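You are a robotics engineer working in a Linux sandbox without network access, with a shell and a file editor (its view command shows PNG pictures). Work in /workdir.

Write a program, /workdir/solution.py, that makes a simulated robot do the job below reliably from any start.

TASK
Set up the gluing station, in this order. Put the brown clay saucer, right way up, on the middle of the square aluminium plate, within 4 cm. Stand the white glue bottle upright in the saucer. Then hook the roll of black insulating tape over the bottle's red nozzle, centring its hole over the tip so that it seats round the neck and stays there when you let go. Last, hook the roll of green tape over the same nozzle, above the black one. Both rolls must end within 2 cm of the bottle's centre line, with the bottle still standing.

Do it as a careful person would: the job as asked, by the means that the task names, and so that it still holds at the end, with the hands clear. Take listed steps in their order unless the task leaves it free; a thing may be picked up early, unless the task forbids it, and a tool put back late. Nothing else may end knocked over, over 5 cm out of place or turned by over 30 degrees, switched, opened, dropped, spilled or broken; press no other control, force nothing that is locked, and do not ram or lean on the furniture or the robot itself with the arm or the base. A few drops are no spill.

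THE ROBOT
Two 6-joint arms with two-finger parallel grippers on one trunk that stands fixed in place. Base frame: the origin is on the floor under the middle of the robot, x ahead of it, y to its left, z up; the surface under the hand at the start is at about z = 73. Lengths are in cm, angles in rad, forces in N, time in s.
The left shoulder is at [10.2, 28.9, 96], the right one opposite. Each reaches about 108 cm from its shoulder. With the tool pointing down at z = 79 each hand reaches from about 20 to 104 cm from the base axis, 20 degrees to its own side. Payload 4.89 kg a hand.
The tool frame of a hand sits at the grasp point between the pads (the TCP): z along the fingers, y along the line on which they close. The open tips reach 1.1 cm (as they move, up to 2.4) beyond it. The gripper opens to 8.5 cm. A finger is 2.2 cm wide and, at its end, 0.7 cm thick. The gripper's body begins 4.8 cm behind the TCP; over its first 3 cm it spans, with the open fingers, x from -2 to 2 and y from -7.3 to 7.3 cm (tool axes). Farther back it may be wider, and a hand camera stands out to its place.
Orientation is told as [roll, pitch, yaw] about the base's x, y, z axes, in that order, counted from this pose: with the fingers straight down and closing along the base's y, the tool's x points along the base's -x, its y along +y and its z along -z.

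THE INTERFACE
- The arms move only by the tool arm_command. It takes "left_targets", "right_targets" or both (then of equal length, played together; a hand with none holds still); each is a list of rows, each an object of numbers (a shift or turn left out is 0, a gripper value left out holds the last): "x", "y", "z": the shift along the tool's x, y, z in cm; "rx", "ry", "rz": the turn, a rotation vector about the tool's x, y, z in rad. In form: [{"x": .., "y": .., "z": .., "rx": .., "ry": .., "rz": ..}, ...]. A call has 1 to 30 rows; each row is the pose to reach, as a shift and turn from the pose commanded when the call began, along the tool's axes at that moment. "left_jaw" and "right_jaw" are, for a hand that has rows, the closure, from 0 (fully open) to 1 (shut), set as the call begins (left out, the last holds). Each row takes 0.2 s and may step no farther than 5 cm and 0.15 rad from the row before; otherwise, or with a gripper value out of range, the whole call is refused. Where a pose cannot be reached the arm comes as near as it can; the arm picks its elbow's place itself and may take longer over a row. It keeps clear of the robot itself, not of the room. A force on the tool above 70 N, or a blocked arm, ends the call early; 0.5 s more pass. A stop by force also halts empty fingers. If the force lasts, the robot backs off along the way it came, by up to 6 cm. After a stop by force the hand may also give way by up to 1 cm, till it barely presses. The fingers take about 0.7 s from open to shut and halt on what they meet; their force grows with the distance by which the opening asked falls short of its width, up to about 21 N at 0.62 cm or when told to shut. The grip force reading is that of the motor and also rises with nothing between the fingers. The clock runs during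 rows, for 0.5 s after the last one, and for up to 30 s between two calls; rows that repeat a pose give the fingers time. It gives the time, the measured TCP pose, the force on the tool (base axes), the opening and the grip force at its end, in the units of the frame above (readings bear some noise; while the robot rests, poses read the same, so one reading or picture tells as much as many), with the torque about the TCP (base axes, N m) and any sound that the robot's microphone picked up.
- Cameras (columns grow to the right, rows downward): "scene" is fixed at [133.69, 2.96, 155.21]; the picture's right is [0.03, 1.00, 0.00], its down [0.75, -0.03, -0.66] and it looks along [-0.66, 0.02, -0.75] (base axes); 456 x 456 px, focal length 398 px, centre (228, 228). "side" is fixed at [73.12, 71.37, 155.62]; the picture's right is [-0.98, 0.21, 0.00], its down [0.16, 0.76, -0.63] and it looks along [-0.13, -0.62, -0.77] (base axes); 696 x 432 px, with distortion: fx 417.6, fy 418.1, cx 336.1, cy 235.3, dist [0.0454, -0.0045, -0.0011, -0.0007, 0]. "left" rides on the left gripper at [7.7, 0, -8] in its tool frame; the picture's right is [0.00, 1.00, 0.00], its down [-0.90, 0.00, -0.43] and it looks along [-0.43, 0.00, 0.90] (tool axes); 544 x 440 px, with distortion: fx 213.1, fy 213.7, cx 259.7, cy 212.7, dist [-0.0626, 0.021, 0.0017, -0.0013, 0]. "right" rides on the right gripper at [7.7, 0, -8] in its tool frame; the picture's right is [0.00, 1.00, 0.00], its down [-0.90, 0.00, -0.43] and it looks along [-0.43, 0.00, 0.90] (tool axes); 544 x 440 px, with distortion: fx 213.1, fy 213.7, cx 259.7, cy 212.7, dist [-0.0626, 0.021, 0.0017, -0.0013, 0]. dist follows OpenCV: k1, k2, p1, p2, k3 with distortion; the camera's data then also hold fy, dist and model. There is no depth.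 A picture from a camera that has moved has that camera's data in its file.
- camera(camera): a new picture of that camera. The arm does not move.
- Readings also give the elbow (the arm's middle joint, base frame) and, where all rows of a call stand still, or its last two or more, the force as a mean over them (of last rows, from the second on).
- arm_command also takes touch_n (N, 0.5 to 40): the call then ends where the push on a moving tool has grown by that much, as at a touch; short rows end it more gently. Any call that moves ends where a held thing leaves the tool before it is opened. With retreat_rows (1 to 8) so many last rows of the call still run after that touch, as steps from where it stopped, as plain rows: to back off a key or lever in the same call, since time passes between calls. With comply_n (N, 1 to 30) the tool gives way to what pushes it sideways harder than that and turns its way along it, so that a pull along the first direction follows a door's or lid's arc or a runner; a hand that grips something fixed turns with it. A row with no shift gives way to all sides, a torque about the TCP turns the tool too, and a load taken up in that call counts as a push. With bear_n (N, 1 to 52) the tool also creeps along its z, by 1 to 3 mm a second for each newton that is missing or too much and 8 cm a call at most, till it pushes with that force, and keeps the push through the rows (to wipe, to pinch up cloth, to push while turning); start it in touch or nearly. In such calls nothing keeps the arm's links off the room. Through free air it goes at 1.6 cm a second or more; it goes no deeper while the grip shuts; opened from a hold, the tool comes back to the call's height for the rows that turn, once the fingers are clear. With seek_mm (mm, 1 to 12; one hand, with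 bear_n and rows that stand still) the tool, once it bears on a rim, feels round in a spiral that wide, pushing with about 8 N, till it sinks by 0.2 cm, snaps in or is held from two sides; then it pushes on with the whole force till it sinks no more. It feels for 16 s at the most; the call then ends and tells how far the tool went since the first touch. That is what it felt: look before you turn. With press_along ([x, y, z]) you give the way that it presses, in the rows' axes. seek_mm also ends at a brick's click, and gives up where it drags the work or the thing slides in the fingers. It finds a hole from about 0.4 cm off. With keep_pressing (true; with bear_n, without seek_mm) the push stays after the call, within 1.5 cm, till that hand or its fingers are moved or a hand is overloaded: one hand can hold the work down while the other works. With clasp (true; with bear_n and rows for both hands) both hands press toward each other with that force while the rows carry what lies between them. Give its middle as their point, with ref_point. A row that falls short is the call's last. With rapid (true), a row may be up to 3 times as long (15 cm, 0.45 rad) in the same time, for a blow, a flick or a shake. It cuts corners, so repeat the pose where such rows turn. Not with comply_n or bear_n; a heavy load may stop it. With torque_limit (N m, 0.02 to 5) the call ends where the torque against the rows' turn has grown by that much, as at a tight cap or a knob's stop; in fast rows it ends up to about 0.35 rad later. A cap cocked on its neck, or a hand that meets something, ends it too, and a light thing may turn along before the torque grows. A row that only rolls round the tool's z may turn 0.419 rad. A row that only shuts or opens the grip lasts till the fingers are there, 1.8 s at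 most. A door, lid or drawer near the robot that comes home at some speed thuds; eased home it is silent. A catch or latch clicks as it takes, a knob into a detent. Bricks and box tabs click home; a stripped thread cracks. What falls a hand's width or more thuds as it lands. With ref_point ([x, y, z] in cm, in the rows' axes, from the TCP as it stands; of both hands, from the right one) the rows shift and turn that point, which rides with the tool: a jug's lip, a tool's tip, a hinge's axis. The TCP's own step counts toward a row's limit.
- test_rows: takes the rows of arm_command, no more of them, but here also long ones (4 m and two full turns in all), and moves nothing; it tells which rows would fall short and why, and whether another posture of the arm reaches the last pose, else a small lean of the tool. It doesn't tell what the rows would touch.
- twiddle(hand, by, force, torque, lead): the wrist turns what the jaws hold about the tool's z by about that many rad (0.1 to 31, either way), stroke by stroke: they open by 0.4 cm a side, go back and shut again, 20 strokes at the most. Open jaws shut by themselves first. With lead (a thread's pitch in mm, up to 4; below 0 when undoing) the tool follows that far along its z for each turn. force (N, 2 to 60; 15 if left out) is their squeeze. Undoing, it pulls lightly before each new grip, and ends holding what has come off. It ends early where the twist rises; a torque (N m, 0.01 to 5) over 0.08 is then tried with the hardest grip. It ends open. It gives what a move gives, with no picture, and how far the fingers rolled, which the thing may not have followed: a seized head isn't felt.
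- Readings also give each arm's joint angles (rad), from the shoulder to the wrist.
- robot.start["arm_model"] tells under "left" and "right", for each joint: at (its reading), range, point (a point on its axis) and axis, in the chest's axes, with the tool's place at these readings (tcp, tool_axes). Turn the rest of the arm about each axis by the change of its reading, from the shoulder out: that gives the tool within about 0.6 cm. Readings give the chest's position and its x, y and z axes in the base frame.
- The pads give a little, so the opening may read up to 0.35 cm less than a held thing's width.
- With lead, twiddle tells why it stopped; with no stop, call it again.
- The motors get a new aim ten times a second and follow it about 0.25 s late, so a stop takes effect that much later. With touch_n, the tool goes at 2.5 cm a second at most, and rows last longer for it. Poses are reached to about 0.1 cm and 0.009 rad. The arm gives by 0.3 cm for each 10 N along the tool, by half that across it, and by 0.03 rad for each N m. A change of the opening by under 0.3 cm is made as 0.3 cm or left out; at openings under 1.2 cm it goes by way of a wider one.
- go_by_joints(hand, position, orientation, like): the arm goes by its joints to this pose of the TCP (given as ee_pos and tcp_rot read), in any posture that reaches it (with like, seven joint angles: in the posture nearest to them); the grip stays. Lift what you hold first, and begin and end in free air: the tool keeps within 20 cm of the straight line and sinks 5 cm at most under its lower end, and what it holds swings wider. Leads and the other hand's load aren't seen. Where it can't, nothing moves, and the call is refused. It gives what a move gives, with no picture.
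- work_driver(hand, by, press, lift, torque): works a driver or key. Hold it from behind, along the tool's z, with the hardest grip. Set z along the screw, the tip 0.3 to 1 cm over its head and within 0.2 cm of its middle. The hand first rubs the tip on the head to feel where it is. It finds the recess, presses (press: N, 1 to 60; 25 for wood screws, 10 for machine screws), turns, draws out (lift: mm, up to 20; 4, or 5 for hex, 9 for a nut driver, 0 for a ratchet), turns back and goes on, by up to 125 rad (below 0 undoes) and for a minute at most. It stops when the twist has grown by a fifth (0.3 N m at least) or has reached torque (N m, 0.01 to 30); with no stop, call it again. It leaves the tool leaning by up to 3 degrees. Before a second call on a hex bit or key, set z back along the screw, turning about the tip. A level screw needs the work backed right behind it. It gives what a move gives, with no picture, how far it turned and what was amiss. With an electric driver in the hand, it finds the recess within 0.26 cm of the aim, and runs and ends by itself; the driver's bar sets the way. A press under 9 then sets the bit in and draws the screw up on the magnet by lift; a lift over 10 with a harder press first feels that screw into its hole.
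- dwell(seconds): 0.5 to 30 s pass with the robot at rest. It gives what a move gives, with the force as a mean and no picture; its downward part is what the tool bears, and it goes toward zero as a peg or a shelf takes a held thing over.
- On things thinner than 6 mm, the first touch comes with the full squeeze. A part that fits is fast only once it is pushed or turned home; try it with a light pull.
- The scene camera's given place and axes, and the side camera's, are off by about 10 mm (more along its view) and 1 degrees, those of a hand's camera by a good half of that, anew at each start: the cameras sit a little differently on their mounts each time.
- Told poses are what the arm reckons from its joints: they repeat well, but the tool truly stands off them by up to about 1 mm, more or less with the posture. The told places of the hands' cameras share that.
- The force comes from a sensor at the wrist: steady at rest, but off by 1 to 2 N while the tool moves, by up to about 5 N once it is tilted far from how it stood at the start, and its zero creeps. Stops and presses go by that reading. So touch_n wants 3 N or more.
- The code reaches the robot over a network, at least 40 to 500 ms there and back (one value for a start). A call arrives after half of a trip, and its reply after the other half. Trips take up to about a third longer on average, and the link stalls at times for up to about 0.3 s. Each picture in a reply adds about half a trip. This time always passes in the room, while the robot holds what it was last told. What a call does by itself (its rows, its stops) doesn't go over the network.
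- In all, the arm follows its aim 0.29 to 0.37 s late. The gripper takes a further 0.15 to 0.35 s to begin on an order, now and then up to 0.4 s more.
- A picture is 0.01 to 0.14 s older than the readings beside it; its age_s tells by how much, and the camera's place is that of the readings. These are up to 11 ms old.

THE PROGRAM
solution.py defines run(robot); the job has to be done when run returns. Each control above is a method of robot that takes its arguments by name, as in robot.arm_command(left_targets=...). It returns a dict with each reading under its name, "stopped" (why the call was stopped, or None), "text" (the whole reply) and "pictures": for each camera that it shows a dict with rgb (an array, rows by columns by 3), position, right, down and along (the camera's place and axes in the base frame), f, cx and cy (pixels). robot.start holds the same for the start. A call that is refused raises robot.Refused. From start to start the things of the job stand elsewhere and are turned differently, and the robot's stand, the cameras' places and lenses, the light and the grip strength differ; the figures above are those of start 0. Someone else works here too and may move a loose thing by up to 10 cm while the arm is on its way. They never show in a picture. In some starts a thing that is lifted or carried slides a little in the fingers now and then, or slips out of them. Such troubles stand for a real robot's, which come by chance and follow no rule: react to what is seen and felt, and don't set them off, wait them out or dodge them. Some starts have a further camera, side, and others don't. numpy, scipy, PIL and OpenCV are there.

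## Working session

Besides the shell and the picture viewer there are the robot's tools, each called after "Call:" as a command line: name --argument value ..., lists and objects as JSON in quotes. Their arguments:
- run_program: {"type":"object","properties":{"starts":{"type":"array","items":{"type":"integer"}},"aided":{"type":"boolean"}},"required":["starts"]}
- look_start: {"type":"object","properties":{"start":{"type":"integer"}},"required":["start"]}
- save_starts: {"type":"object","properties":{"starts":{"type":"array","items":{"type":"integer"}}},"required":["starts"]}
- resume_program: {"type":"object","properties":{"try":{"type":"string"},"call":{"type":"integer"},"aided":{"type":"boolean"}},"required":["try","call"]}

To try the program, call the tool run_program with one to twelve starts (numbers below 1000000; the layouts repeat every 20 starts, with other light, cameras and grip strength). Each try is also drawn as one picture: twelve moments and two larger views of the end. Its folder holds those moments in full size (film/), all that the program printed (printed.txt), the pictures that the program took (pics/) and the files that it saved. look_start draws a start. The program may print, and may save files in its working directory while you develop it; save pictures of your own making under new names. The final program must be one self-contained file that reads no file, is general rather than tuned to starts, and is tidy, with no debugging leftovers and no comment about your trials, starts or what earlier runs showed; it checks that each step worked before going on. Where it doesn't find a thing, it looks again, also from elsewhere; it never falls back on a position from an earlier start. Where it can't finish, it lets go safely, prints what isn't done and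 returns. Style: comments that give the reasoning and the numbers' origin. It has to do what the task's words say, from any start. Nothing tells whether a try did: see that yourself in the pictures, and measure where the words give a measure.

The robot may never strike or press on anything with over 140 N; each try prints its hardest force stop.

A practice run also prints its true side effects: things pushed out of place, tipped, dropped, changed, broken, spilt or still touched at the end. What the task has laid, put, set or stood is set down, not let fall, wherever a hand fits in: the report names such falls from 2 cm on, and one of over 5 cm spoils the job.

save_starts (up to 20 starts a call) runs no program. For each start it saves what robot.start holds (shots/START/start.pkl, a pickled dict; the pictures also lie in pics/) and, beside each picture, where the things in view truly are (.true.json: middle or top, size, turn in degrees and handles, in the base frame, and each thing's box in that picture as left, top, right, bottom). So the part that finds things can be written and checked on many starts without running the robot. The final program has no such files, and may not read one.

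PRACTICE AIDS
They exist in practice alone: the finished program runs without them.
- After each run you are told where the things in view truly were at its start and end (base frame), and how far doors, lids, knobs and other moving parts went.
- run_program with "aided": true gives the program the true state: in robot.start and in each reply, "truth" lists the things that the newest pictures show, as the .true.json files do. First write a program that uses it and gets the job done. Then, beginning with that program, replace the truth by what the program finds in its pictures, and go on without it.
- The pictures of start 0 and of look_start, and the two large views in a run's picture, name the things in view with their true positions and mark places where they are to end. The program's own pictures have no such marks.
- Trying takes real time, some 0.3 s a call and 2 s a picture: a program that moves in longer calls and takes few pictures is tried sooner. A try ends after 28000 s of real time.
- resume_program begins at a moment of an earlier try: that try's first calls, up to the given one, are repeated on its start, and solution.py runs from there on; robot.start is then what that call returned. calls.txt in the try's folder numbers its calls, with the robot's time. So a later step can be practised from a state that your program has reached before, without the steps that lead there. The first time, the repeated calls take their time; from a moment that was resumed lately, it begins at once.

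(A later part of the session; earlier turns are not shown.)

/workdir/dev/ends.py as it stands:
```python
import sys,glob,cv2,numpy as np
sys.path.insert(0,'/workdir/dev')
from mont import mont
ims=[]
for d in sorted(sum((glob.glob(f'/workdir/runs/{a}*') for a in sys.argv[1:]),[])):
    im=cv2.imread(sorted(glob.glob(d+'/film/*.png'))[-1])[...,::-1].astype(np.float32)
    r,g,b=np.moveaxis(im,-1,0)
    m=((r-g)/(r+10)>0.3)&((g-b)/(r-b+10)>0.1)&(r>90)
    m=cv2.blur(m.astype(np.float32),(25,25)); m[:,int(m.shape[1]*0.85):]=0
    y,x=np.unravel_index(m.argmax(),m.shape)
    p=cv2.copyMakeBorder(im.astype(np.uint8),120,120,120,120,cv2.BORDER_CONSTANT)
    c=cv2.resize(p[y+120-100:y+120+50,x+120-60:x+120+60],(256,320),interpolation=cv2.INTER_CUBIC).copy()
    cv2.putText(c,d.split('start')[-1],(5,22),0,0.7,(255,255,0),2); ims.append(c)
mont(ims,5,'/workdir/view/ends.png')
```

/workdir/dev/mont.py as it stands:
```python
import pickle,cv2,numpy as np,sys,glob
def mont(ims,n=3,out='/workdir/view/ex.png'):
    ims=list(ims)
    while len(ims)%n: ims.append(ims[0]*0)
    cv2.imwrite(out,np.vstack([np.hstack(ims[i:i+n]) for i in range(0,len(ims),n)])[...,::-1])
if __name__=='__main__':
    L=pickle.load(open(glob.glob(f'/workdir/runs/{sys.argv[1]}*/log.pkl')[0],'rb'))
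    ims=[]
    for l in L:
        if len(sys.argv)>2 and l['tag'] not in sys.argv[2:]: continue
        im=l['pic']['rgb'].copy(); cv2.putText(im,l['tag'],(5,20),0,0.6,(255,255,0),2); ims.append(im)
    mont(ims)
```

View /workdir/view/ends.png

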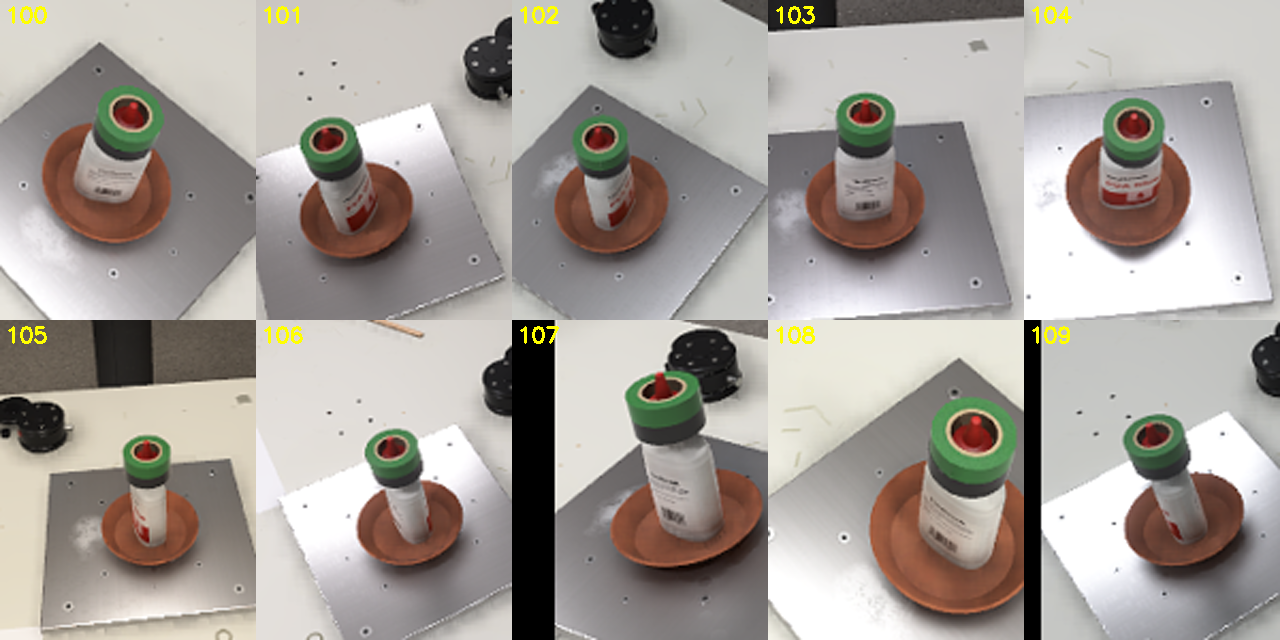

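Call:
run_program --starts '[110,111,112,113,114,115,116,117,118,119]'

```text
start 110: the program ran to its end; ended at 185 s after 104 calls; force stops 0; side effects: none; picture: runs/017_start110/film.png
truly, at the start (base frame, cm): clay saucer middle [63.8, 10.1, 74.2], turned -79.0 degrees; aluminium base plate top [94.1, 5.4, 74.3], turned 0.0 degrees; glue bottle middle [84.2, 49.9, 81.7], turned -147.0 degrees; plant saucer top [63.8, 10.1, 73.5], turned -79.0 degrees; insulating tape middle [63.7, 45.0, 73.9], turned 39.0 degrees; insulating tape middle [89.4, -23.5, 73.9], turned -159.0 degrees; force sensor middle [70.1, -10.4, 75.5], turned 10.0 degrees; adapter flange middle [64.1, -16.6, 74.0], turned 0.0 degrees; thumb nut middle [68.9, -17.6, 73.5], turned 0.0 degrees
truly, at the end (base frame, cm): clay saucer middle [93.3, 6.0, 75.5], turned -130.0 degrees; aluminium base plate top [94.1, 5.4, 74.3], turned 0.0 degrees; glue bottle middle [93.2, 6.2, 83.5], turned -175.0 degrees; plant saucer top [93.3, 6.0, 74.8], turned -130.0 degrees; insulating tape middle [93.2, 6.2, 87.8], turned 13.0 degrees; insulating tape middle [93.2, 6.3, 89.7], turned -143.0 degrees; short wooden stick middle [77.5, -34.7, 73.3], turned to 0.0 degrees (shut 0.0, open 100.0); short wooden stick middle [80.8, -39.8, 73.3], turned to 0.0 degrees (shut 0.0, open 100.0); short wooden stick middle [84.0, -44.8, 73.3], turned -57.0 degrees; short wooden stick middle [87.3, -49.8, 73.3], turned to -0.0 degrees (shut 0.0, open 100.0); adapter flange middle [64.1, -16.6, 74.0], turned 0.0 degrees; thumb nut middle [68.9, -17.6, 73.5], turned 0.0 degrees; long wooden stick middle [98.5, -67.8, 103.8], turned 0.0 degrees; long wooden stick middle [98.5, -67.8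, 98.2], turned to -0.0 degrees (shut 0.0, open 100.0)
truly, parts that move: short wooden stick turns from 0 (shut) to 100 (open) degrees: 0 at the start, 0 to 0 on the way, 0 at the end; short wooden stick turns from 0 (shut) to 100 (open) degrees: 0 at the start, 0 to 0 on the way, 0 at the end; short wooden stick turns from 0 (shut) to 100 (open) degrees: -0 at the start, -0 to -0 on the way, -0 at the end; short wooden stick turns from 0 (shut) to 100 (open) degrees: -0 at the start, -0 to -0 on the way, -0 at the end; long wooden stick turns from 0 (shut) to 100 (open) degrees: -0 at the start, -0 to -0 on the way, -0 at the end; short wooden stick turns from 0 (shut) to 100 (open) degrees: 0 at the start, 0 to 0 on the way, 0 at the end; sensor case lid turns from 0 (shut) to 105 (open) degrees: -0 at the start, -0 to -0 on the way, -0 at the end
The gluing station is set up.

start 111: the program ran to its end; ended at 211 s after 97 calls; force stops 0; side effects: none; picture: runs/017_start111/film.png
truly, at the start (base frame, cm): clay saucer middle [64.4, 21.9, 74.2], turned -178.0 degrees; aluminium base plate top [89.1, 0.4, 74.3], turned 0.0 degrees; glue bottle middle [83.1, 26.6, 81.7], turned 46.0 degrees; plant saucer top [64.4, 21.9, 73.5], turned -178.0 degrees; insulating tape middle [77.0, 36.0, 73.9], turned -56.0 degrees; insulating tape middle [78.5, -42.5, 73.9], turned -111.0 degrees; force sensor middle [65.1, -15.4, 75.5], turned 10.0 degrees; adapter flange middle [59.1, -21.6, 74.0], turned 0.0 degrees; thumb nut middle [63.9, -22.6, 73.5], turned 0.0 degrees
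truly, at the end (base frame, cm): clay saucer middle [88.7, 0.7, 75.5], turned 160.0 degrees; aluminium base plate top [89.1, 0.4, 74.3], turned 0.0 degrees; glue bottle middle [88.7, 1.0, 83.5], turned 31.0 degrees; plant saucer top [88.7, 0.7, 74.8], turned 160.0 degrees; insulating tape middle [88.7, 1.0, 87.8], turned -78.0 degrees; insulating tape middle [88.7, 1.0, 89.7], turned -92.0 degrees; short wooden stick middle [72.4, -39.8, 73.3], turned to 0.0 degrees (shut 0.0, open 100.0); short wooden stick middle [75.7, -44.8, 73.3], turned to 0.0 degrees (shut 0.0, open 100.0); short wooden stick middle [79.0, -49.8, 73.3], turned -57.0 degrees; adapter flange middle [59.1, -21.6, 74.0], turned 0.0 degrees; thumb nut middle [63.9, -22.6, 73.5], turned 0.0 degrees; short wooden stick middle [82.3, -54.9, 73.3], turned to -0.0 degrees (shut 0.0, open 100.0); force sensor middle [65.1, -15.4, 75.5], turned 10.0 degrees; long wooden stick middle [93.5, -72.8, 109.4], turned to 0.0 degrees (shut 0.0, open 100.0); long wooden stick middle [93.5, -72.8, 98.2], turned to -0.0 degrees (shut 0.0, open 100.0); short wooden stick middle [85.5, -59.9, 73.3], turned to -0.0 degrees (shut 0.0, open 100.0)
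truly, parts that move: sensor case lid turns from 0 (shut) to 105 (open) degrees: -0 at the start, -0 to -0 on the way, -0 at the end; short wooden stick turns from 0 (shut) to 100 (open) degrees: 0 at the start, 0 to 0 on the way, 0 at the end; short wooden stick turns from 0 (shut) to 100 (open) degrees: 0 at the start, 0 to 0 on the way, 0 at the end; short wooden stick turns from 0 (shut) to 100 (open) degrees: -0 at the start, -0 to -0 on the way, -0 at the end; short wooden stick turns from 0 (shut) to 100 (open) degrees: -0 at the start, -0 to -0 on the way, -0 at the end; long wooden stick turns from 0 (shut) to 100 (open) degrees: 0 at the start, 0 to 0 on the way, 0 at the end; long wooden stick turns from 0 (shut) to 100 (open) degrees: 0 at the start, 0 to 0 on the way, 0 at the end; long wooden stick turns from 0 (shut) to 100 (open) degrees: 0 at the start, 0 to 0 on the way, 0 at the end
The gluing station is set up.

start 112: the program ran to its end; ended at 186 s after 98 calls; force stops 0; side effects: none; picture: runs/017_start112/film.png
truly, at the start (base frame, cm): clay saucer middle [57.1, 22.9, 74.2], turned -91.0 degrees; aluminium base plate top [89.1, 0.4, 74.3], turned 0.0 degrees; glue bottle middle [81.0, 26.8, 81.7], turned 32.0 degrees; plant saucer top [57.1, 22.9, 73.5], turned -91.0 degrees; insulating tape middle [74.2, 54.3, 73.9], turned -168.0 degrees; insulating tape middle [82.4, -38.6, 73.9], turned 140.0 degrees; force sensor middle [65.1, -15.4, 75.5], turned 10.0 degrees; adapter flange middle [59.1, -21.6, 74.0], turned 0.0 degrees; thumb nut middle [63.9, -22.6, 73.5], turned 0.0 degrees
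truly, at the end (base frame, cm): clay saucer middle [89.1, 0.5, 75.5], turned -38.0 degrees; aluminium base plate top [89.1, 0.4, 74.3], turned 0.0 degrees; glue bottle middle [89.0, 0.6, 83.5], turned 18.0 degrees; plant saucer top [89.1, 0.5, 74.8], turned -38.0 degrees; insulating tape middle [89.0, 0.6, 87.8], turned 155.0 degrees; insulating tape middle [89.0, 0.6, 89.7], turned 165.0 degrees; short wooden stick middle [72.5, -39.7, 73.3], turned to 0.0 degrees (shut 0.0, open 100.0); short wooden stick middle [75.8, -44.8, 73.3], turned to 0.0 degrees (shut 0.0, open 100.0); short wooden stick middle [79.0, -49.8, 73.3], turned -57.0 degrees; adapter flange middle [59.1, -21.6, 74.0], turned 0.0 degrees; thumb nut middle [63.9, -22.6, 73.5], turned 0.0 degrees; short wooden stick middle [82.3, -54.8, 73.3], turned to -0.0 degrees (shut 0.0, open 100.0); force sensor middle [65.1, -15.4, 75.5], turned 10.0 degrees; short wooden stick middle [85.5, -59.9, 73.3], turned to -0.0 degrees (shut 0.0, open 100.0); long wooden stick middle [93.5, -72.8, 98.2], turned to -0.0 degrees (shut 0.0, open 100.0); vice handle middle [85.1, -70.6, 78.0], turned to 708.4 degrees (shut 0.0, open 4368.0)
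truly, parts that move: sensor case lid turns from 0 (shut) to 105 (open) degrees: -0 at the start, -0 to -0 on the way, -0 at the end; short wooden stick turns from 0 (shut) to 100 (open) degrees: 0 at the start, 0 to 0 on the way, 0 at the end; short wooden stick turns from 0 (shut) to 100 (open) degrees: 0 at the start, 0 to 0 on the way, 0 at the end; short wooden stick turns from 0 (shut) to 100 (open) degrees: -0 at the start, -0 to -0 on the way, -0 at the end; short wooden stick turns from 0 (shut) to 100 (open) degrees: -0 at the start, -0 to -0 on the way, -0 at the end; long wooden stick turns from 0 (shut) to 100 (open) degrees: -0 at the start, -0 to -0 on the way, -0 at the end; vice handle turns from 0 (shut) to 4368 (open) degrees: 708.4 at the start, 708.4 to 708.4 on the way, 708.4 at the end; vice jaw slides from 0 (shut) to 36 (open) mm: 5.9 at the start, 5.9 to 5.9 on the way, 5.9 at the end
The gluing station is set up.

start 113: the program ran to its end; ended at 195 s after 111 calls; force stops 0; side effects: none; picture: runs/017_start113/film.png
truly, at the start (base frame, cm): clay saucer middle [70.9, 6.0, 74.2], turned -106.0 degrees; aluminium base plate top [94.1, 0.4, 74.3], turned 0.0 degrees; glue bottle middle [78.0, 36.3, 81.7], turned -44.0 degrees; plant saucer top [70.9, 6.0, 73.5], turned -106.0 degrees; insulating tape middle [62.7, 47.2, 73.9], turned 98.0 degrees; insulating tape middle [83.4, -26.8, 73.9], turned -68.0 degrees
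truly, at the end (base frame, cm): clay saucer middle [94.0, 0.7, 75.5], turned -102.0 degrees; aluminium base plate top [94.1, 0.4, 74.3], turned 0.0 degrees; glue bottle middle [93.9, 0.7, 83.5], turned -65.0 degrees; plant saucer top [94.0, 0.7, 74.8], turned -102.0 degrees; insulating tape middle [93.9, 0.7, 87.8], turned 78.0 degrees; insulating tape middle [93.9, 0.7, 89.7], turned -53.0 degrees; short wooden stick middle [77.5, -39.7, 73.3], turned to 0.0 degrees (shut 0.0, open 100.0); short wooden stick middle [80.8, -44.8, 73.3], turned to 0.0 degrees (shut 0.0, open 100.0); adapter flange middle [64.1, -21.6, 74.0], turned 0.0 degrees; short wooden stick middle [84.0, -49.8, 73.3], turned -57.0 degrees; thumb nut middle [68.9, -22.6, 73.5], turned 0.0 degrees; short wooden stick middle [87.3, -54.8, 73.3], turned to -0.0 degrees (shut 0.0, open 100.0); force sensor middle [70.1, -15.4, 75.5], turned 10.0 degrees
truly, parts that move: short wooden stick turns from 0 (shut) to 100 (open) degrees: 0 at the start, 0 to 0 on the way, 0 at the end; short wooden stick turns from 0 (shut) to 100 (open) degrees: 0 at the start, 0 to 0 on the way, 0 at the end; short wooden stick turns from 0 (shut) to 100 (open) degrees: -0 at the start, -0 to -0 on the way, -0 at the end; short wooden stick turns from 0 (shut) to 100 (open) degrees: -0 at the start, -0 to -0 on the way, -0 at the end; sensor case lid turns from 0 (shut) to 105 (open) degrees: -0 at the start, -0 to -0 on the way, -0 at the end
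The saucer: it is not where it was.
The gluing station is set up.

start 114: the program ran to its end; ended at 307 s after 161 calls; force stops 0; side effects: none; picture: runs/017_start114/film.png
truly, at the start (base frame, cm): clay saucer middle [66.8, 3.5, 74.2], turned 153.0 degrees; aluminium base plate top [89.1, 0.4, 74.3], turned 0.0 degrees; glue bottle middle [90.6, 25.5, 81.7], turned 165.0 degrees; plant saucer top [66.8, 3.5, 73.5], turned 153.0 degrees; insulating tape middle [66.7, 43.7, 73.9], turned 145.0 degrees; insulating tape middle [89.9, -36.6, 73.9], turned -101.0 degrees; force sensor middle [65.1, -15.4, 75.5], turned 10.0 degrees; adapter flange middle [59.1, -21.6, 74.0], turned 0.0 degrees; thumb nut middle [63.9, -22.6, 73.5], turned 0.0 degrees
truly, at the end (base frame, cm): clay saucer middle [88.9, 0.1, 75.5], turned 143.0 degrees; aluminium base plate top [89.1, 0.4, 74.3], turned 0.0 degrees; glue bottle middle [89.0, 0.2, 83.5], turned 149.0 degrees; plant saucer top [88.9, 0.1, 74.8], turned 143.0 degrees; insulating tape middle [89.0, 0.2, 87.8], turned 118.0 degrees; insulating tape middle [89.0, 0.3, 89.7], turned -86.0 degrees; short wooden stick middle [72.5, -39.7, 73.3], turned to 0.0 degrees (shut 0.0, open 100.0); short wooden stick middle [75.8, -44.8, 73.3], turned to 0.0 degrees (shut 0.0, open 100.0); short wooden stick middle [79.0, -49.8, 73.3], turned -57.0 degrees; adapter flange middle [59.1, -21.6, 74.0], turned 0.0 degrees; thumb nut middle [63.9, -22.6, 73.5], turned 0.0 degrees; short wooden stick middle [82.3, -54.8, 73.3], turned to -0.0 degrees (shut 0.0, open 100.0); force sensor middle [65.1, -15.4, 75.5], turned 10.0 degrees; long wooden stick middle [93.5, -72.8, 98.2], turned to -0.0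 degrees (shut 0.0, open 100.0); short wooden stick middle [85.5, -59.9, 73.3], turned to -0.0 degrees (shut 0.0, open 100.0); long wooden stick middle [93.5, -72.8, 92.6], turned to -0.0 degrees (shut 0.0, open 100.0)
truly, parts that move: sensor case lid turns from 0 (shut) to 105 (open) degrees: -0 at the start, -0 to -0 on the way, -0 at the end; short wooden stick turns from 0 (shut) to 100 (open) degrees: 0 at the start, 0 to 0 on the way, 0 at the end; short wooden stick turns from 0 (shut) to 100 (open) degrees: 0 at the start, 0 to 0 on the way, 0 at the end; short wooden stick turns from 0 (shut) to 100 (open) degrees: -0 at the start, -0 to -0 on the way, -0 at the end; short wooden stick turns from 0 (shut) to 100 (open) degrees: -0 at the start, -0 to -0 on the way, -0 at the end; vice handle turns from 0 (shut) to 4368 (open) degrees: 708.4 at the start, 708.4 to 708.4 on the way, 708.4 at the end; short wooden stick turns from 0 (shut) to 100 (open) degrees: 0 at the start, 0 to 0 on the way, 0 at the end; long wooden stick turns from 0 (shut) to 100 (open) degrees: -0 at the start, -0 to -0 on the way, -0 at the end
The saucer: it is not where it was.
The saucer: it slipped out of the fingers.
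The green roll: it slipped out of the fingers.
The gluing station is set up.

start 115: the program ran to its end; ended at 179 s after 92 calls; force stops 0; side effects: none; picture: runs/017_start115/film.png
truly, at the start (base frame, cm): clay saucer middle [69.5, 15.1, 74.2], turned 91.0 degrees; aluminium base plate top [94.1, 0.4, 74.3], turned 0.0 degrees; glue bottle middle [67.1, 27.9, 81.7], turned -68.0 degrees; plant saucer top [69.5, 15.1, 73.5], turned 91.0 degrees; insulating tape middle [66.0, 46.6, 73.9], turned 69.0 degrees; insulating tape middle [76.9, -29.6, 73.9], turned -113.0 degrees; force sensor middle [70.1, -15.4, 75.5], turned 10.0 degrees; adapter flange middle [64.1, -21.6, 74.0], turned 0.0 degrees; thumb nut middle [68.9, -22.6, 73.5], turned 0.0 degrees
truly, at the end (base frame, cm): clay saucer middle [94.2, 0.5, 75.5], turned 96.0 degrees; aluminium base plate top [94.1, 0.4, 74.3], turned 0.0 degrees; glue bottle middle [94.1, 0.5, 83.5], turned -77.0 degrees; plant saucer top [94.2, 0.5, 74.8], turned 96.0 degrees; insulating tape middle [94.1, 0.4, 87.8], turned 36.0 degrees; insulating tape middle [94.2, 0.5, 89.7], turned -96.0 degrees; short wooden stick middle [77.5, -39.7, 73.3], turned to 0.0 degrees (shut 0.0, open 100.0); short wooden stick middle [80.8, -44.8, 73.3], turned to 0.0 degrees (shut 0.0, open 100.0); adapter flange middle [64.1, -21.6, 74.0], turned 0.0 degrees; short wooden stick middle [84.0, -49.8, 73.3], turned -57.0 degrees; thumb nut middle [68.9, -22.6, 73.5], turned 0.0 degrees; short wooden stick middle [87.3, -54.8, 73.3], turned to -0.0 degrees (shut 0.0, open 100.0); force sensor middle [70.1, -15.4, 75.5], turned 10.0 degrees
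truly, parts that move: short wooden stick turns from 0 (shut) to 100 (open) degrees: 0 at the start, 0 to 0 on the way, 0 at the end; short wooden stick turns from 0 (shut) to 100 (open) degrees: 0 at the start, 0 to 0 on the way, 0 at the end; short wooden stick turns from 0 (shut) to 100 (open) degrees: -0 at the start, -0 to -0 on the way, -0 at the end; short wooden stick turns from 0 (shut) to 100 (open) degrees: -0 at the start, -0 to -0 on the way, -0 at the end; sensor case lid turns from 0 (shut) to 105 (open) degrees: -0 at the start, -0 to -0 on the way, -0 at the end
The gluing station is set up.

start 116: the program ran to its end; ended at 194 s after 100 calls; force stops 0; side effects: none; picture: runs/017_start116/film.png
truly, at the start (base frame, cm): clay saucer middle [63.6, 11.8, 74.2], turned -24.0 degrees; aluminium base plate top [89.1, 5.4, 74.3], turned 0.0 degrees; glue bottle middle [95.0, 31.8, 81.7], turned -46.0 degrees; plant saucer top [63.6, 11.8, 73.5], turned -24.0 degrees; insulating tape middle [57.7, 33.0, 73.9], turned -57.0 degrees; insulating tape middle [70.6, -29.0, 73.9], turned -54.0 degrees; adapter flange middle [59.1, -16.6, 74.0], turned 0.0 degrees; force sensor middle [65.1, -10.4, 75.5], turned 10.0 degrees; thumb nut middle [63.9, -17.6, 73.5], turned 0.0 degrees
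truly, at the end (base frame, cm): clay saucer middle [89.5, 6.3, 75.5], turned -37.0 degrees; aluminium base plate top [89.1, 5.4, 74.3], turned 0.0 degrees; glue bottle middle [89.7, 6.5, 83.5], turned -63.0 degrees; plant saucer top [89.5, 6.3, 74.8], turned -37.0 degrees; insulating tape middle [89.7, 6.5, 87.8], turned -84.0 degrees; insulating tape middle [89.7, 6.5, 89.7], turned -76.0 degrees; short wooden stick middle [72.6, -34.8, 73.3], turned to 0.0 degrees (shut 0.0, open 100.0); short wooden stick middle [75.9, -39.8, 73.3], turned to 0.0 degrees (shut 0.0, open 100.0); short wooden stick middle [79.1, -44.9, 73.3], turned -57.0 degrees; short wooden stick middle [82.3, -50.0, 73.3], turned to -0.0 degrees (shut 0.0, open 100.0); long wooden stick middle [93.5, -67.8, 103.8], turned 0.0 degrees; long wooden stick middle [93.5, -67.8, 98.2], turned to -0.0 degrees (shut 0.0, open 100.0); long wooden stick middle [93.5, -67.8, 92.6], turned to -0.0 degrees (shut 0.0, open 100.0); vice handle middle [85.1, -65.6, 78.0], turned to 708.4 degrees (shut 0.0, open 4368.0); short wooden stick middle [85.6, -55.0, 73.3], turned to -0.0 degrees (shut 0.0, open 100.0); adapter flange middle [59.1, -16.6, 74.0], turned 0.0 degrees
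truly, parts that move: sensor case lid turns from 0 (shut) to 105 (open) degrees: -0 at the start, -0 to -0 on the way, -0 at the end; short wooden stick turns from 0 (shut) to 100 (open) degrees: 0 at the start, 0 to 0 on the way, 0 at the end; short wooden stick turns from 0 (shut) to 100 (open) degrees: 0 at the start, 0 to 0 on the way, 0 at the end; short wooden stick turns from 0 (shut) to 100 (open) degrees: -0 at the start, -0 to -0 on the way, -0 at the end; short wooden stick turns from 0 (shut) to 100 (open) degrees: -0 at the start, -0 to -0 on the way, -0 at the end; vice jaw slides from 0 (shut) to 36 (open) mm: 5.9 at the start, 5.9 to 5.9 on the way, 5.9 at the end; long wooden stick turns from 0 (shut) to 100 (open) degrees: -0 at the start, -0 to -0 on the way, -0 at the end; vice handle turns from 0 (shut) to 4368 (open) degrees: 708.4 at the start, 708.4 to 708.4 on the way, 708.4 at the end
The gluing station is set up.

start 117: the program ran to its end; ended at 231 s after 119 calls; force stops 0; side effects: none; picture: runs/017_start117/film.png
truly, at the start (base frame, cm): clay saucer middle [64.6, 17.8, 74.2], turned 46.0 degrees; aluminium base plate top [89.1, 5.4, 74.3], turned 0.0 degrees; glue bottle middle [86.5, 28.1, 81.7], turned 134.0 degrees; plant saucer top [64.6, 17.8, 73.5], turned 46.0 degrees; insulating tape middle [56.0, 38.7, 73.9], turned -158.0 degrees; insulating tape middle [87.2, -45.3, 73.9], turned -86.0 degrees; force sensor middle [65.1, -10.4, 75.5], turned 10.0 degrees; adapter flange middle [59.1, -16.6, 74.0], turned 0.0 degrees; thumb nut middle [63.9, -17.6, 73.5], turned 0.0 degrees
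truly, at the end (base frame, cm): clay saucer middle [89.2, 5.2, 75.5], turned 24.0 degrees; aluminium base plate top [89.1, 5.4, 74.3], turned 0.0 degrees; glue bottle middle [89.2, 5.1, 83.5], turned 119.0 degrees; plant saucer top [89.2, 5.2, 74.8], turned 24.0 degrees; insulating tape middle [89.2, 5.1, 87.8], turned 174.0 degrees; insulating tape middle [89.3, 5.1, 89.7], turned -62.0 degrees; short wooden stick middle [72.5, -34.7, 73.3], turned to 0.0 degrees (shut 0.0, open 100.0); short wooden stick middle [75.8, -39.8, 73.3], turned to 0.0 degrees (shut 0.0, open 100.0); short wooden stick middle [79.0, -44.8, 73.3], turned -57.0 degrees; short wooden stick middle [82.3, -49.8, 73.3], turned to -0.0 degrees (shut 0.0, open 100.0); long wooden stick middle [93.5, -67.8, 103.8], turned 0.0 degrees; long wooden stick middle [93.5, -67.8, 98.2], turned to -0.0 degrees (shut 0.0, open 100.0); long wooden stick middle [93.5, -67.8, 115.0], turned to 0.0 degrees (shut 0.0, open 100.0); long wooden stick middle [93.5, -67.8, 92.6], turned to -0.0 degrees (shut 0.0, open 100.0); long wooden stick middle [93.5, -67.8, 120.5], turned to 0.0 degrees (shut 0.0, open 100.0); vice handle middle [85.1, -65.6, 78.0], turned to 708.4 degrees (shut 0.0, open 4368.0)
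truly, parts that move: sensor case lid turns from 0 (shut) to 105 (open) degrees: -0 at the start, -0 to -0 on the way, -0 at the end; short wooden stick turns from 0 (shut) to 100 (open) degrees: 0 at the start, 0 to 0 on the way, 0 at the end; short wooden stick turns from 0 (shut) to 100 (open) degrees: 0 at the start, 0 to 0 on the way, 0 at the end; short wooden stick turns from 0 (shut) to 100 (open) degrees: -0 at the start, -0 to -0 on the way, -0 at the end; short wooden stick turns from 0 (shut) to 100 (open) degrees: -0 at the start, -0 to -0 on the way, -0 at the end; long wooden stick turns from 0 (shut) to 100 (open) degrees: 0 at the start, 0 to 0 on the way, 0 at the end; vice handle turns from 0 (shut) to 4368 (open) degrees: 708.4 at the start, 708.4 to 708.4 on the way, 708.4 at the end; long wooden stick turns from 0 (shut) to 100 (open) degrees: 0 at the start, 0 to 0 on the way, 0 at the end
The green roll: it slipped out of the fingers.
The gluing station is set up.

start 118: the program ran to its end; ended at 220 s after 116 calls; force stops 0; side effects: none; picture: runs/017_start118/film.png
truly, at the start (base frame, cm): clay saucer middle [68.2, -1.6, 74.2], turned -115.0 degrees; aluminium base plate top [89.1, -4.6, 74.3], turned 0.0 degrees; glue bottle middle [80.6, 33.7, 81.7], turned 121.0 degrees; plant saucer top [68.2, -1.6, 73.5], turned -115.0 degrees; insulating tape middle [82.1, 21.8, 73.9], turned 111.0 degrees; insulating tape middle [96.8, -26.2, 73.9], turned -14.0 degrees; force sensor middle [65.1, -20.4, 75.5], turned 10.0 degrees; adapter flange middle [59.1, -26.6, 74.0], turned 0.0 degrees; thumb nut middle [63.9, -27.6, 73.5], turned 0.0 degrees
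truly, at the end (base frame, cm): clay saucer middle [88.7, -4.7, 75.5], turned -113.0 degrees; aluminium base plate top [89.1, -4.6, 74.3], turned 0.0 degrees; glue bottle middle [88.6, -4.5, 83.5], turned 98.0 degrees; plant saucer top [88.7, -4.7, 74.8], turned -113.0 degrees; insulating tape middle [88.6, -4.5, 87.8], turned 100.0 degrees; insulating tape middle [88.5, -4.5, 89.7], turned 20.0 degrees; short wooden stick middle [72.5, -44.7, 73.3], turned to 0.0 degrees (shut 0.0, open 100.0); short wooden stick middle [75.8, -49.8, 73.3], turned to 0.0 degrees (shut 0.0, open 100.0); adapter flange middle [59.1, -26.6, 74.0], turned 0.0 degrees; thumb nut middle [63.9, -27.6, 73.5], turned 0.0 degrees; short wooden stick middle [79.0, -54.8, 73.3], turned -57.0 degrees; force sensor middle [65.1, -20.4, 75.5], turned 10.0 degrees; short wooden stick middle [82.3, -59.8, 73.3], turned to -0.0 degrees (shut 0.0, open 100.0)
truly, parts that move: sensor case lid turns from 0 (shut) to 105 (open) degrees: -0 at the start, -0 to -0 on the way, -0 at the end; short wooden stick turns from 0 (shut) to 100 (open) degrees: 0 at the start, 0 to 0 on the way, 0 at the end; short wooden stick turns from 0 (shut) to 100 (open) degrees: 0 at the start, 0 to 0 on the way, 0 at the end; short wooden stick turns from 0 (shut) to 100 (open) degrees: -0 at the start, -0 to -0 on the way, -0 at the end; short wooden stick turns from 0 (shut) to 100 (open) degrees: -0 at the start, -0 to -0 on the way, -0 at the end; long wooden stick turns from 0 (shut) to 100 (open) degrees: 0 at the start, 0 to 0 on the way, 0 at the end; long wooden stick turns from 0 (shut) to 100 (open) degrees: -0 at the start, -0 to -0 on the way, -0 at the end; long wooden stick turns from 0 (shut) to 100 (open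) degrees: 0 at the start, 0 to 0 on the way, 0 at the end
The black roll: it is not where it was.
The gluing station is set up.

start 119: the program ran to its end; ended at 225 s after 112 calls; force stops 0; side effects: none; picture: runs/017_start119/film.png
truly, at the start (base frame, cm): clay saucer middle [60.7, 3.9, 74.2], turned 20.0 degrees; aluminium base plate top [89.1, -4.6, 74.3], turned 0.0 degrees; glue bottle middle [86.7, 28.9, 81.7], turned 55.0 degrees; plant saucer top [60.7, 3.9, 73.5], turned 20.0 degrees; insulating tape middle [74.4, 42.7, 73.9], turned -66.0 degrees; insulating tape middle [91.8, -44.2, 73.9], turned -40.0 degrees; force sensor middle [65.1, -20.4, 75.5], turned 10.0 degrees; adapter flange middle [59.1, -26.6, 74.0], turned 0.0 degrees; thumb nut middle [63.9, -27.6, 73.5], turned 0.0 degrees
truly, at the end (base frame, cm): clay saucer middle [88.4, -4.4, 75.5], turned 10.0 degrees; aluminium base plate top [89.1, -4.6, 74.3], turned 0.0 degrees; glue bottle middle [88.3, -4.3, 83.5], turned 34.0 degrees; plant saucer top [88.4, -4.4, 74.8], turned 10.0 degrees; insulating tape middle [88.3, -4.3, 87.8], turned -96.0 degrees; insulating tape middle [88.3, -4.3, 89.7], turned -14.0 degrees; short wooden stick middle [72.5, -44.7, 73.3], turned to 0.0 degrees (shut 0.0, open 100.0); short wooden stick middle [75.8, -49.8, 73.3], turned to 0.0 degrees (shut 0.0, open 100.0); adapter flange middle [59.1, -26.6, 74.0], turned 0.0 degrees; thumb nut middle [63.9, -27.6, 73.5], turned 0.0 degrees; short wooden stick middle [79.0, -54.8, 73.3], turned -57.0 degrees; force sensor middle [65.1, -20.4, 75.5], turned 10.0 degrees; short wooden stick middle [82.3, -59.8, 73.3], turned to -0.0 degrees (shut 0.0, open 100.0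)
truly, parts that move: sensor case lid turns from 0 (shut) to 105 (open) degrees: -0 at the start, -0 to -0 on the way, -0 at the end; short wooden stick turns from 0 (shut) to 100 (open) degrees: 0 at the start, 0 to 0 on the way, 0 at the end; short wooden stick turns from 0 (shut) to 100 (open) degrees: 0 at the start, 0 to 0 on the way, 0 at the end; short wooden stick turns from 0 (shut) to 100 (open) degrees: -0 at the start, -0 to -0 on the way, -0 at the end; short wooden stick turns from 0 (shut) to 100 (open) degrees: -0 at the start, -0 to -0 on the way, -0 at the end; long wooden stick turns from 0 (shut) to 100 (open) degrees: -0 at the start, -0 to -0 on the way, -0 at the end; long wooden stick turns from 0 (shut) to 100 (open) degrees: -0 at the start, -0 to -0 on the way, -0 at the end; long wooden stick turns from 0 (shut) to 100 (open) degrees: -0 at the start, -0 to -0 on the way, -0 at the end
The saucer: it is not where it was.
The gluing station is set up.
```

```bash
cd /workdir; python3 dev/ends.py 017 2>/dev/null; grep -i "stop\|thud\|sound" runs/017_start114/calls.txt | cut -c1-260 | head -20; head -c 600 runs/017_start114/calls.txt
```

```text
1 2.8 s arm_command
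2 6.3 s arm_command
3 6.5 s camera
4 9.3 s arm_command
5 9.5 s camera
6 11.8 s arm_command
7 14.8 s arm_command
8 18.2 s arm_command
9 18.4 s camera
10 21.2 s arm_command
11 21.4 s camera
12 23.8 s arm_command
13 24.0 s camera
14 24.3 s camera
15 34.5 s arm_command
16 34.7 s camera
17 39.3 s arm_command
18 39.5 s camera
19 40.7 s dwell
20 40.9 s camera
21 42.9 s arm_command
22 43.1 s camera
23 44.5 s dwell
24 44.6 s camera
25 46.4 s arm_command
26 50.3 s arm_command
27 50.5 s camera
28 51.8 s dwell
29 52.0 s camera
30 54.2 s arm_command
31 54.4 s camera
32 56.9 s arm_comman
```

View /workdir/view/ends.png

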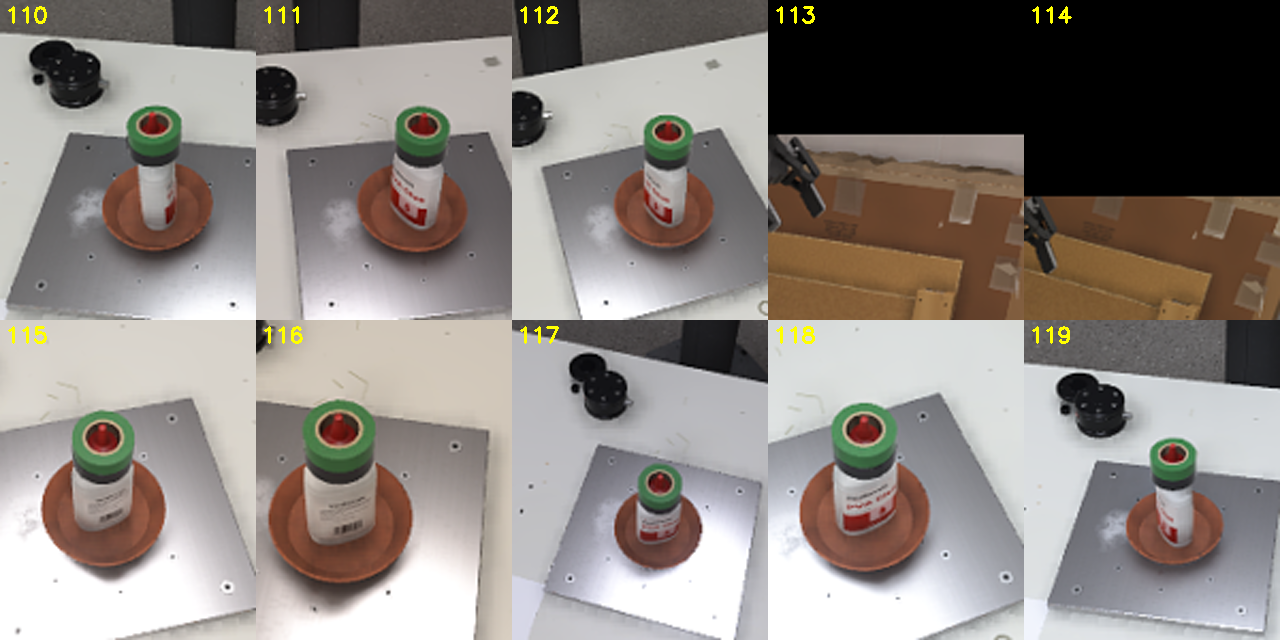

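View /workdir/runs/017_start114/film.png

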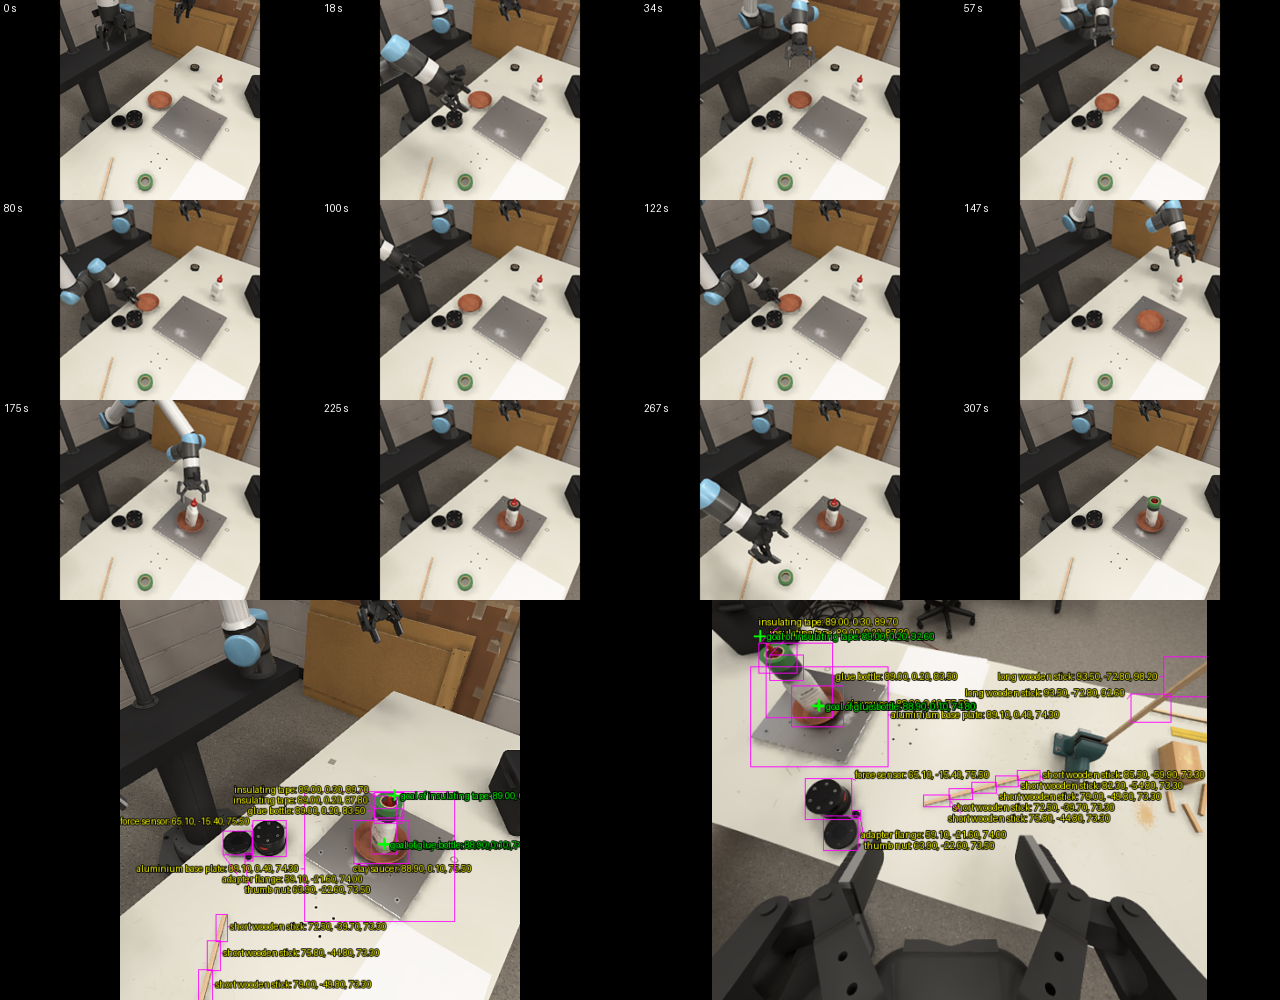

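View /workdir/runs/017_start113/film.png

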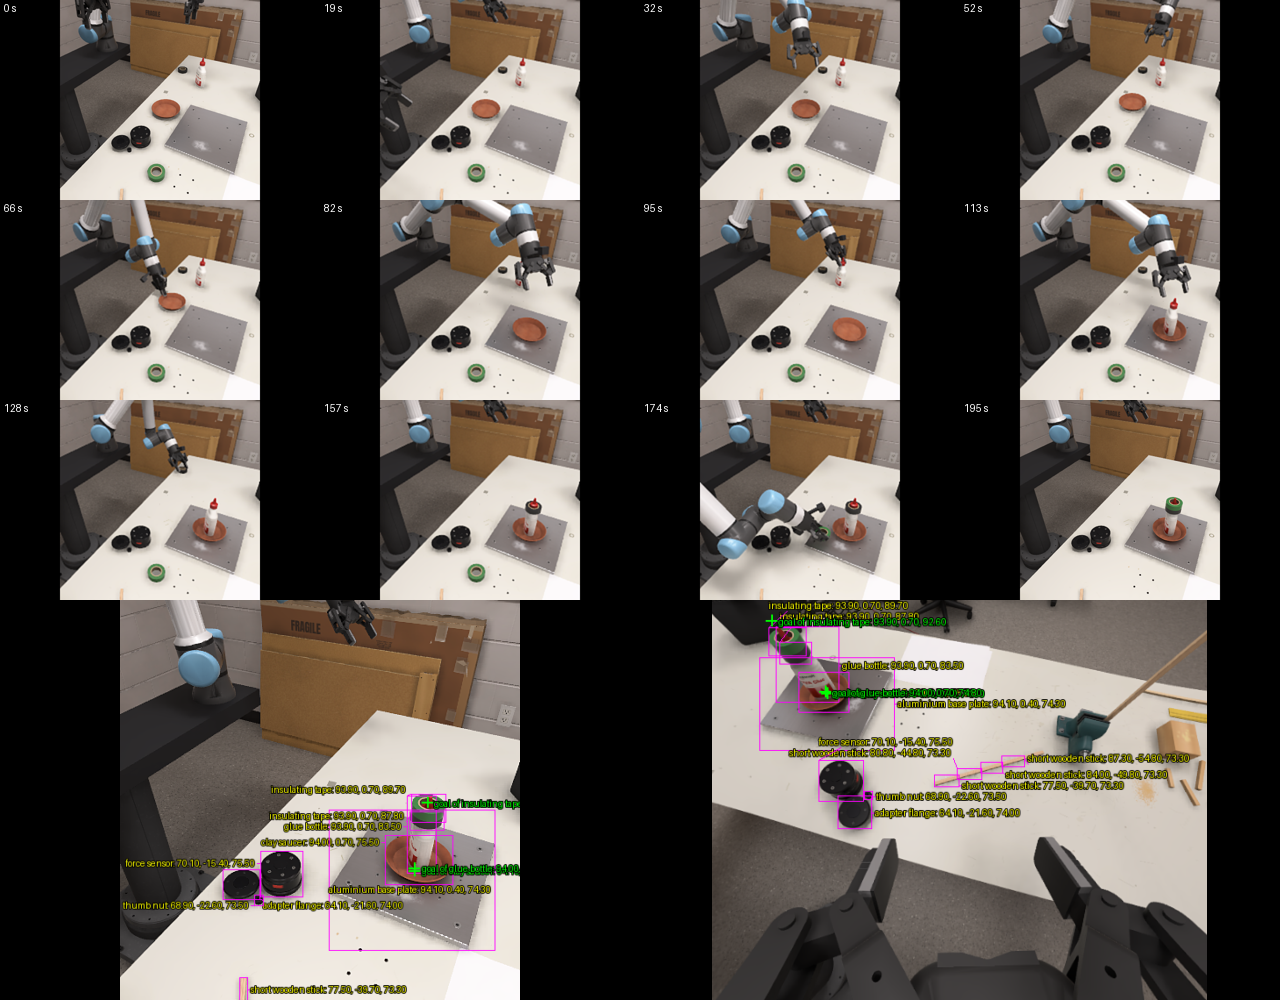

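```bash
cd /workdir; ls shots | tr '\n' ' '; python3 - <<'E'
import json,glob
for s in (4,11,16):
    o=set()
    for f in glob.glob(f'shots/{s}/**/*.true.json',recursive=True):
        d=json.load(open(f)); d=d if isinstance(d,list) else d.get('things',d)
        for t in d:
            if 'short wooden' in t['name'] or 'tape' in t['name']: o.add((t['name'][:5],tuple(t.get('centre',t.get('middle')))))
    print(s,sorted(o))
E
python3 - <<'E'
import pickle,glob
for d in sorted(glob.glob('/workdir/runs/01[2-5]_start*')):
    n=int(d.split('start')[-1])
    if n%20 not in (4,11,16): continue
    try: D=pickle.load(open(d+'/log.pkl','rb'))
    except Exception: continue
    seq=[]
    for l in D['log']:
        c=sorted(tuple(t['centre']) for t in l['truth'] or [] if t['name']=='short wooden stick')
        if len(c)>=3 and (not seq or seq[-1][1]!=c[0]): seq.append((l['n'],c[0]))
    print(d[-12:],seq[:8])
E
```

```text
0 1 10 11 12 13 14 15 16 17 18 19 2 3 4 5 6 7 8 9 4 [('insul', (72.8, 38.0, 73.9)), ('insul', (73.0, -31.0, 73.9))]
11 [('insul', (77.0, 36.0, 73.9)), ('insul', (78.5, -42.5, 73.9)), ('short', (72.5, -39.8, 73.3)), ('short', (75.7, -44.8, 73.3))]
16 [('insul', (57.7, 33.0, 73.9)), ('insul', (70.6, -29.0, 73.9)), ('short', (72.5, -34.7, 73.3))]
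/015_start64 [(3, (77.7, -34.8, 73.3)), (113, (77.8, -34.8, 73.3))]
/015_start71 [(9, (72.5, -39.8, 73.3))]
```

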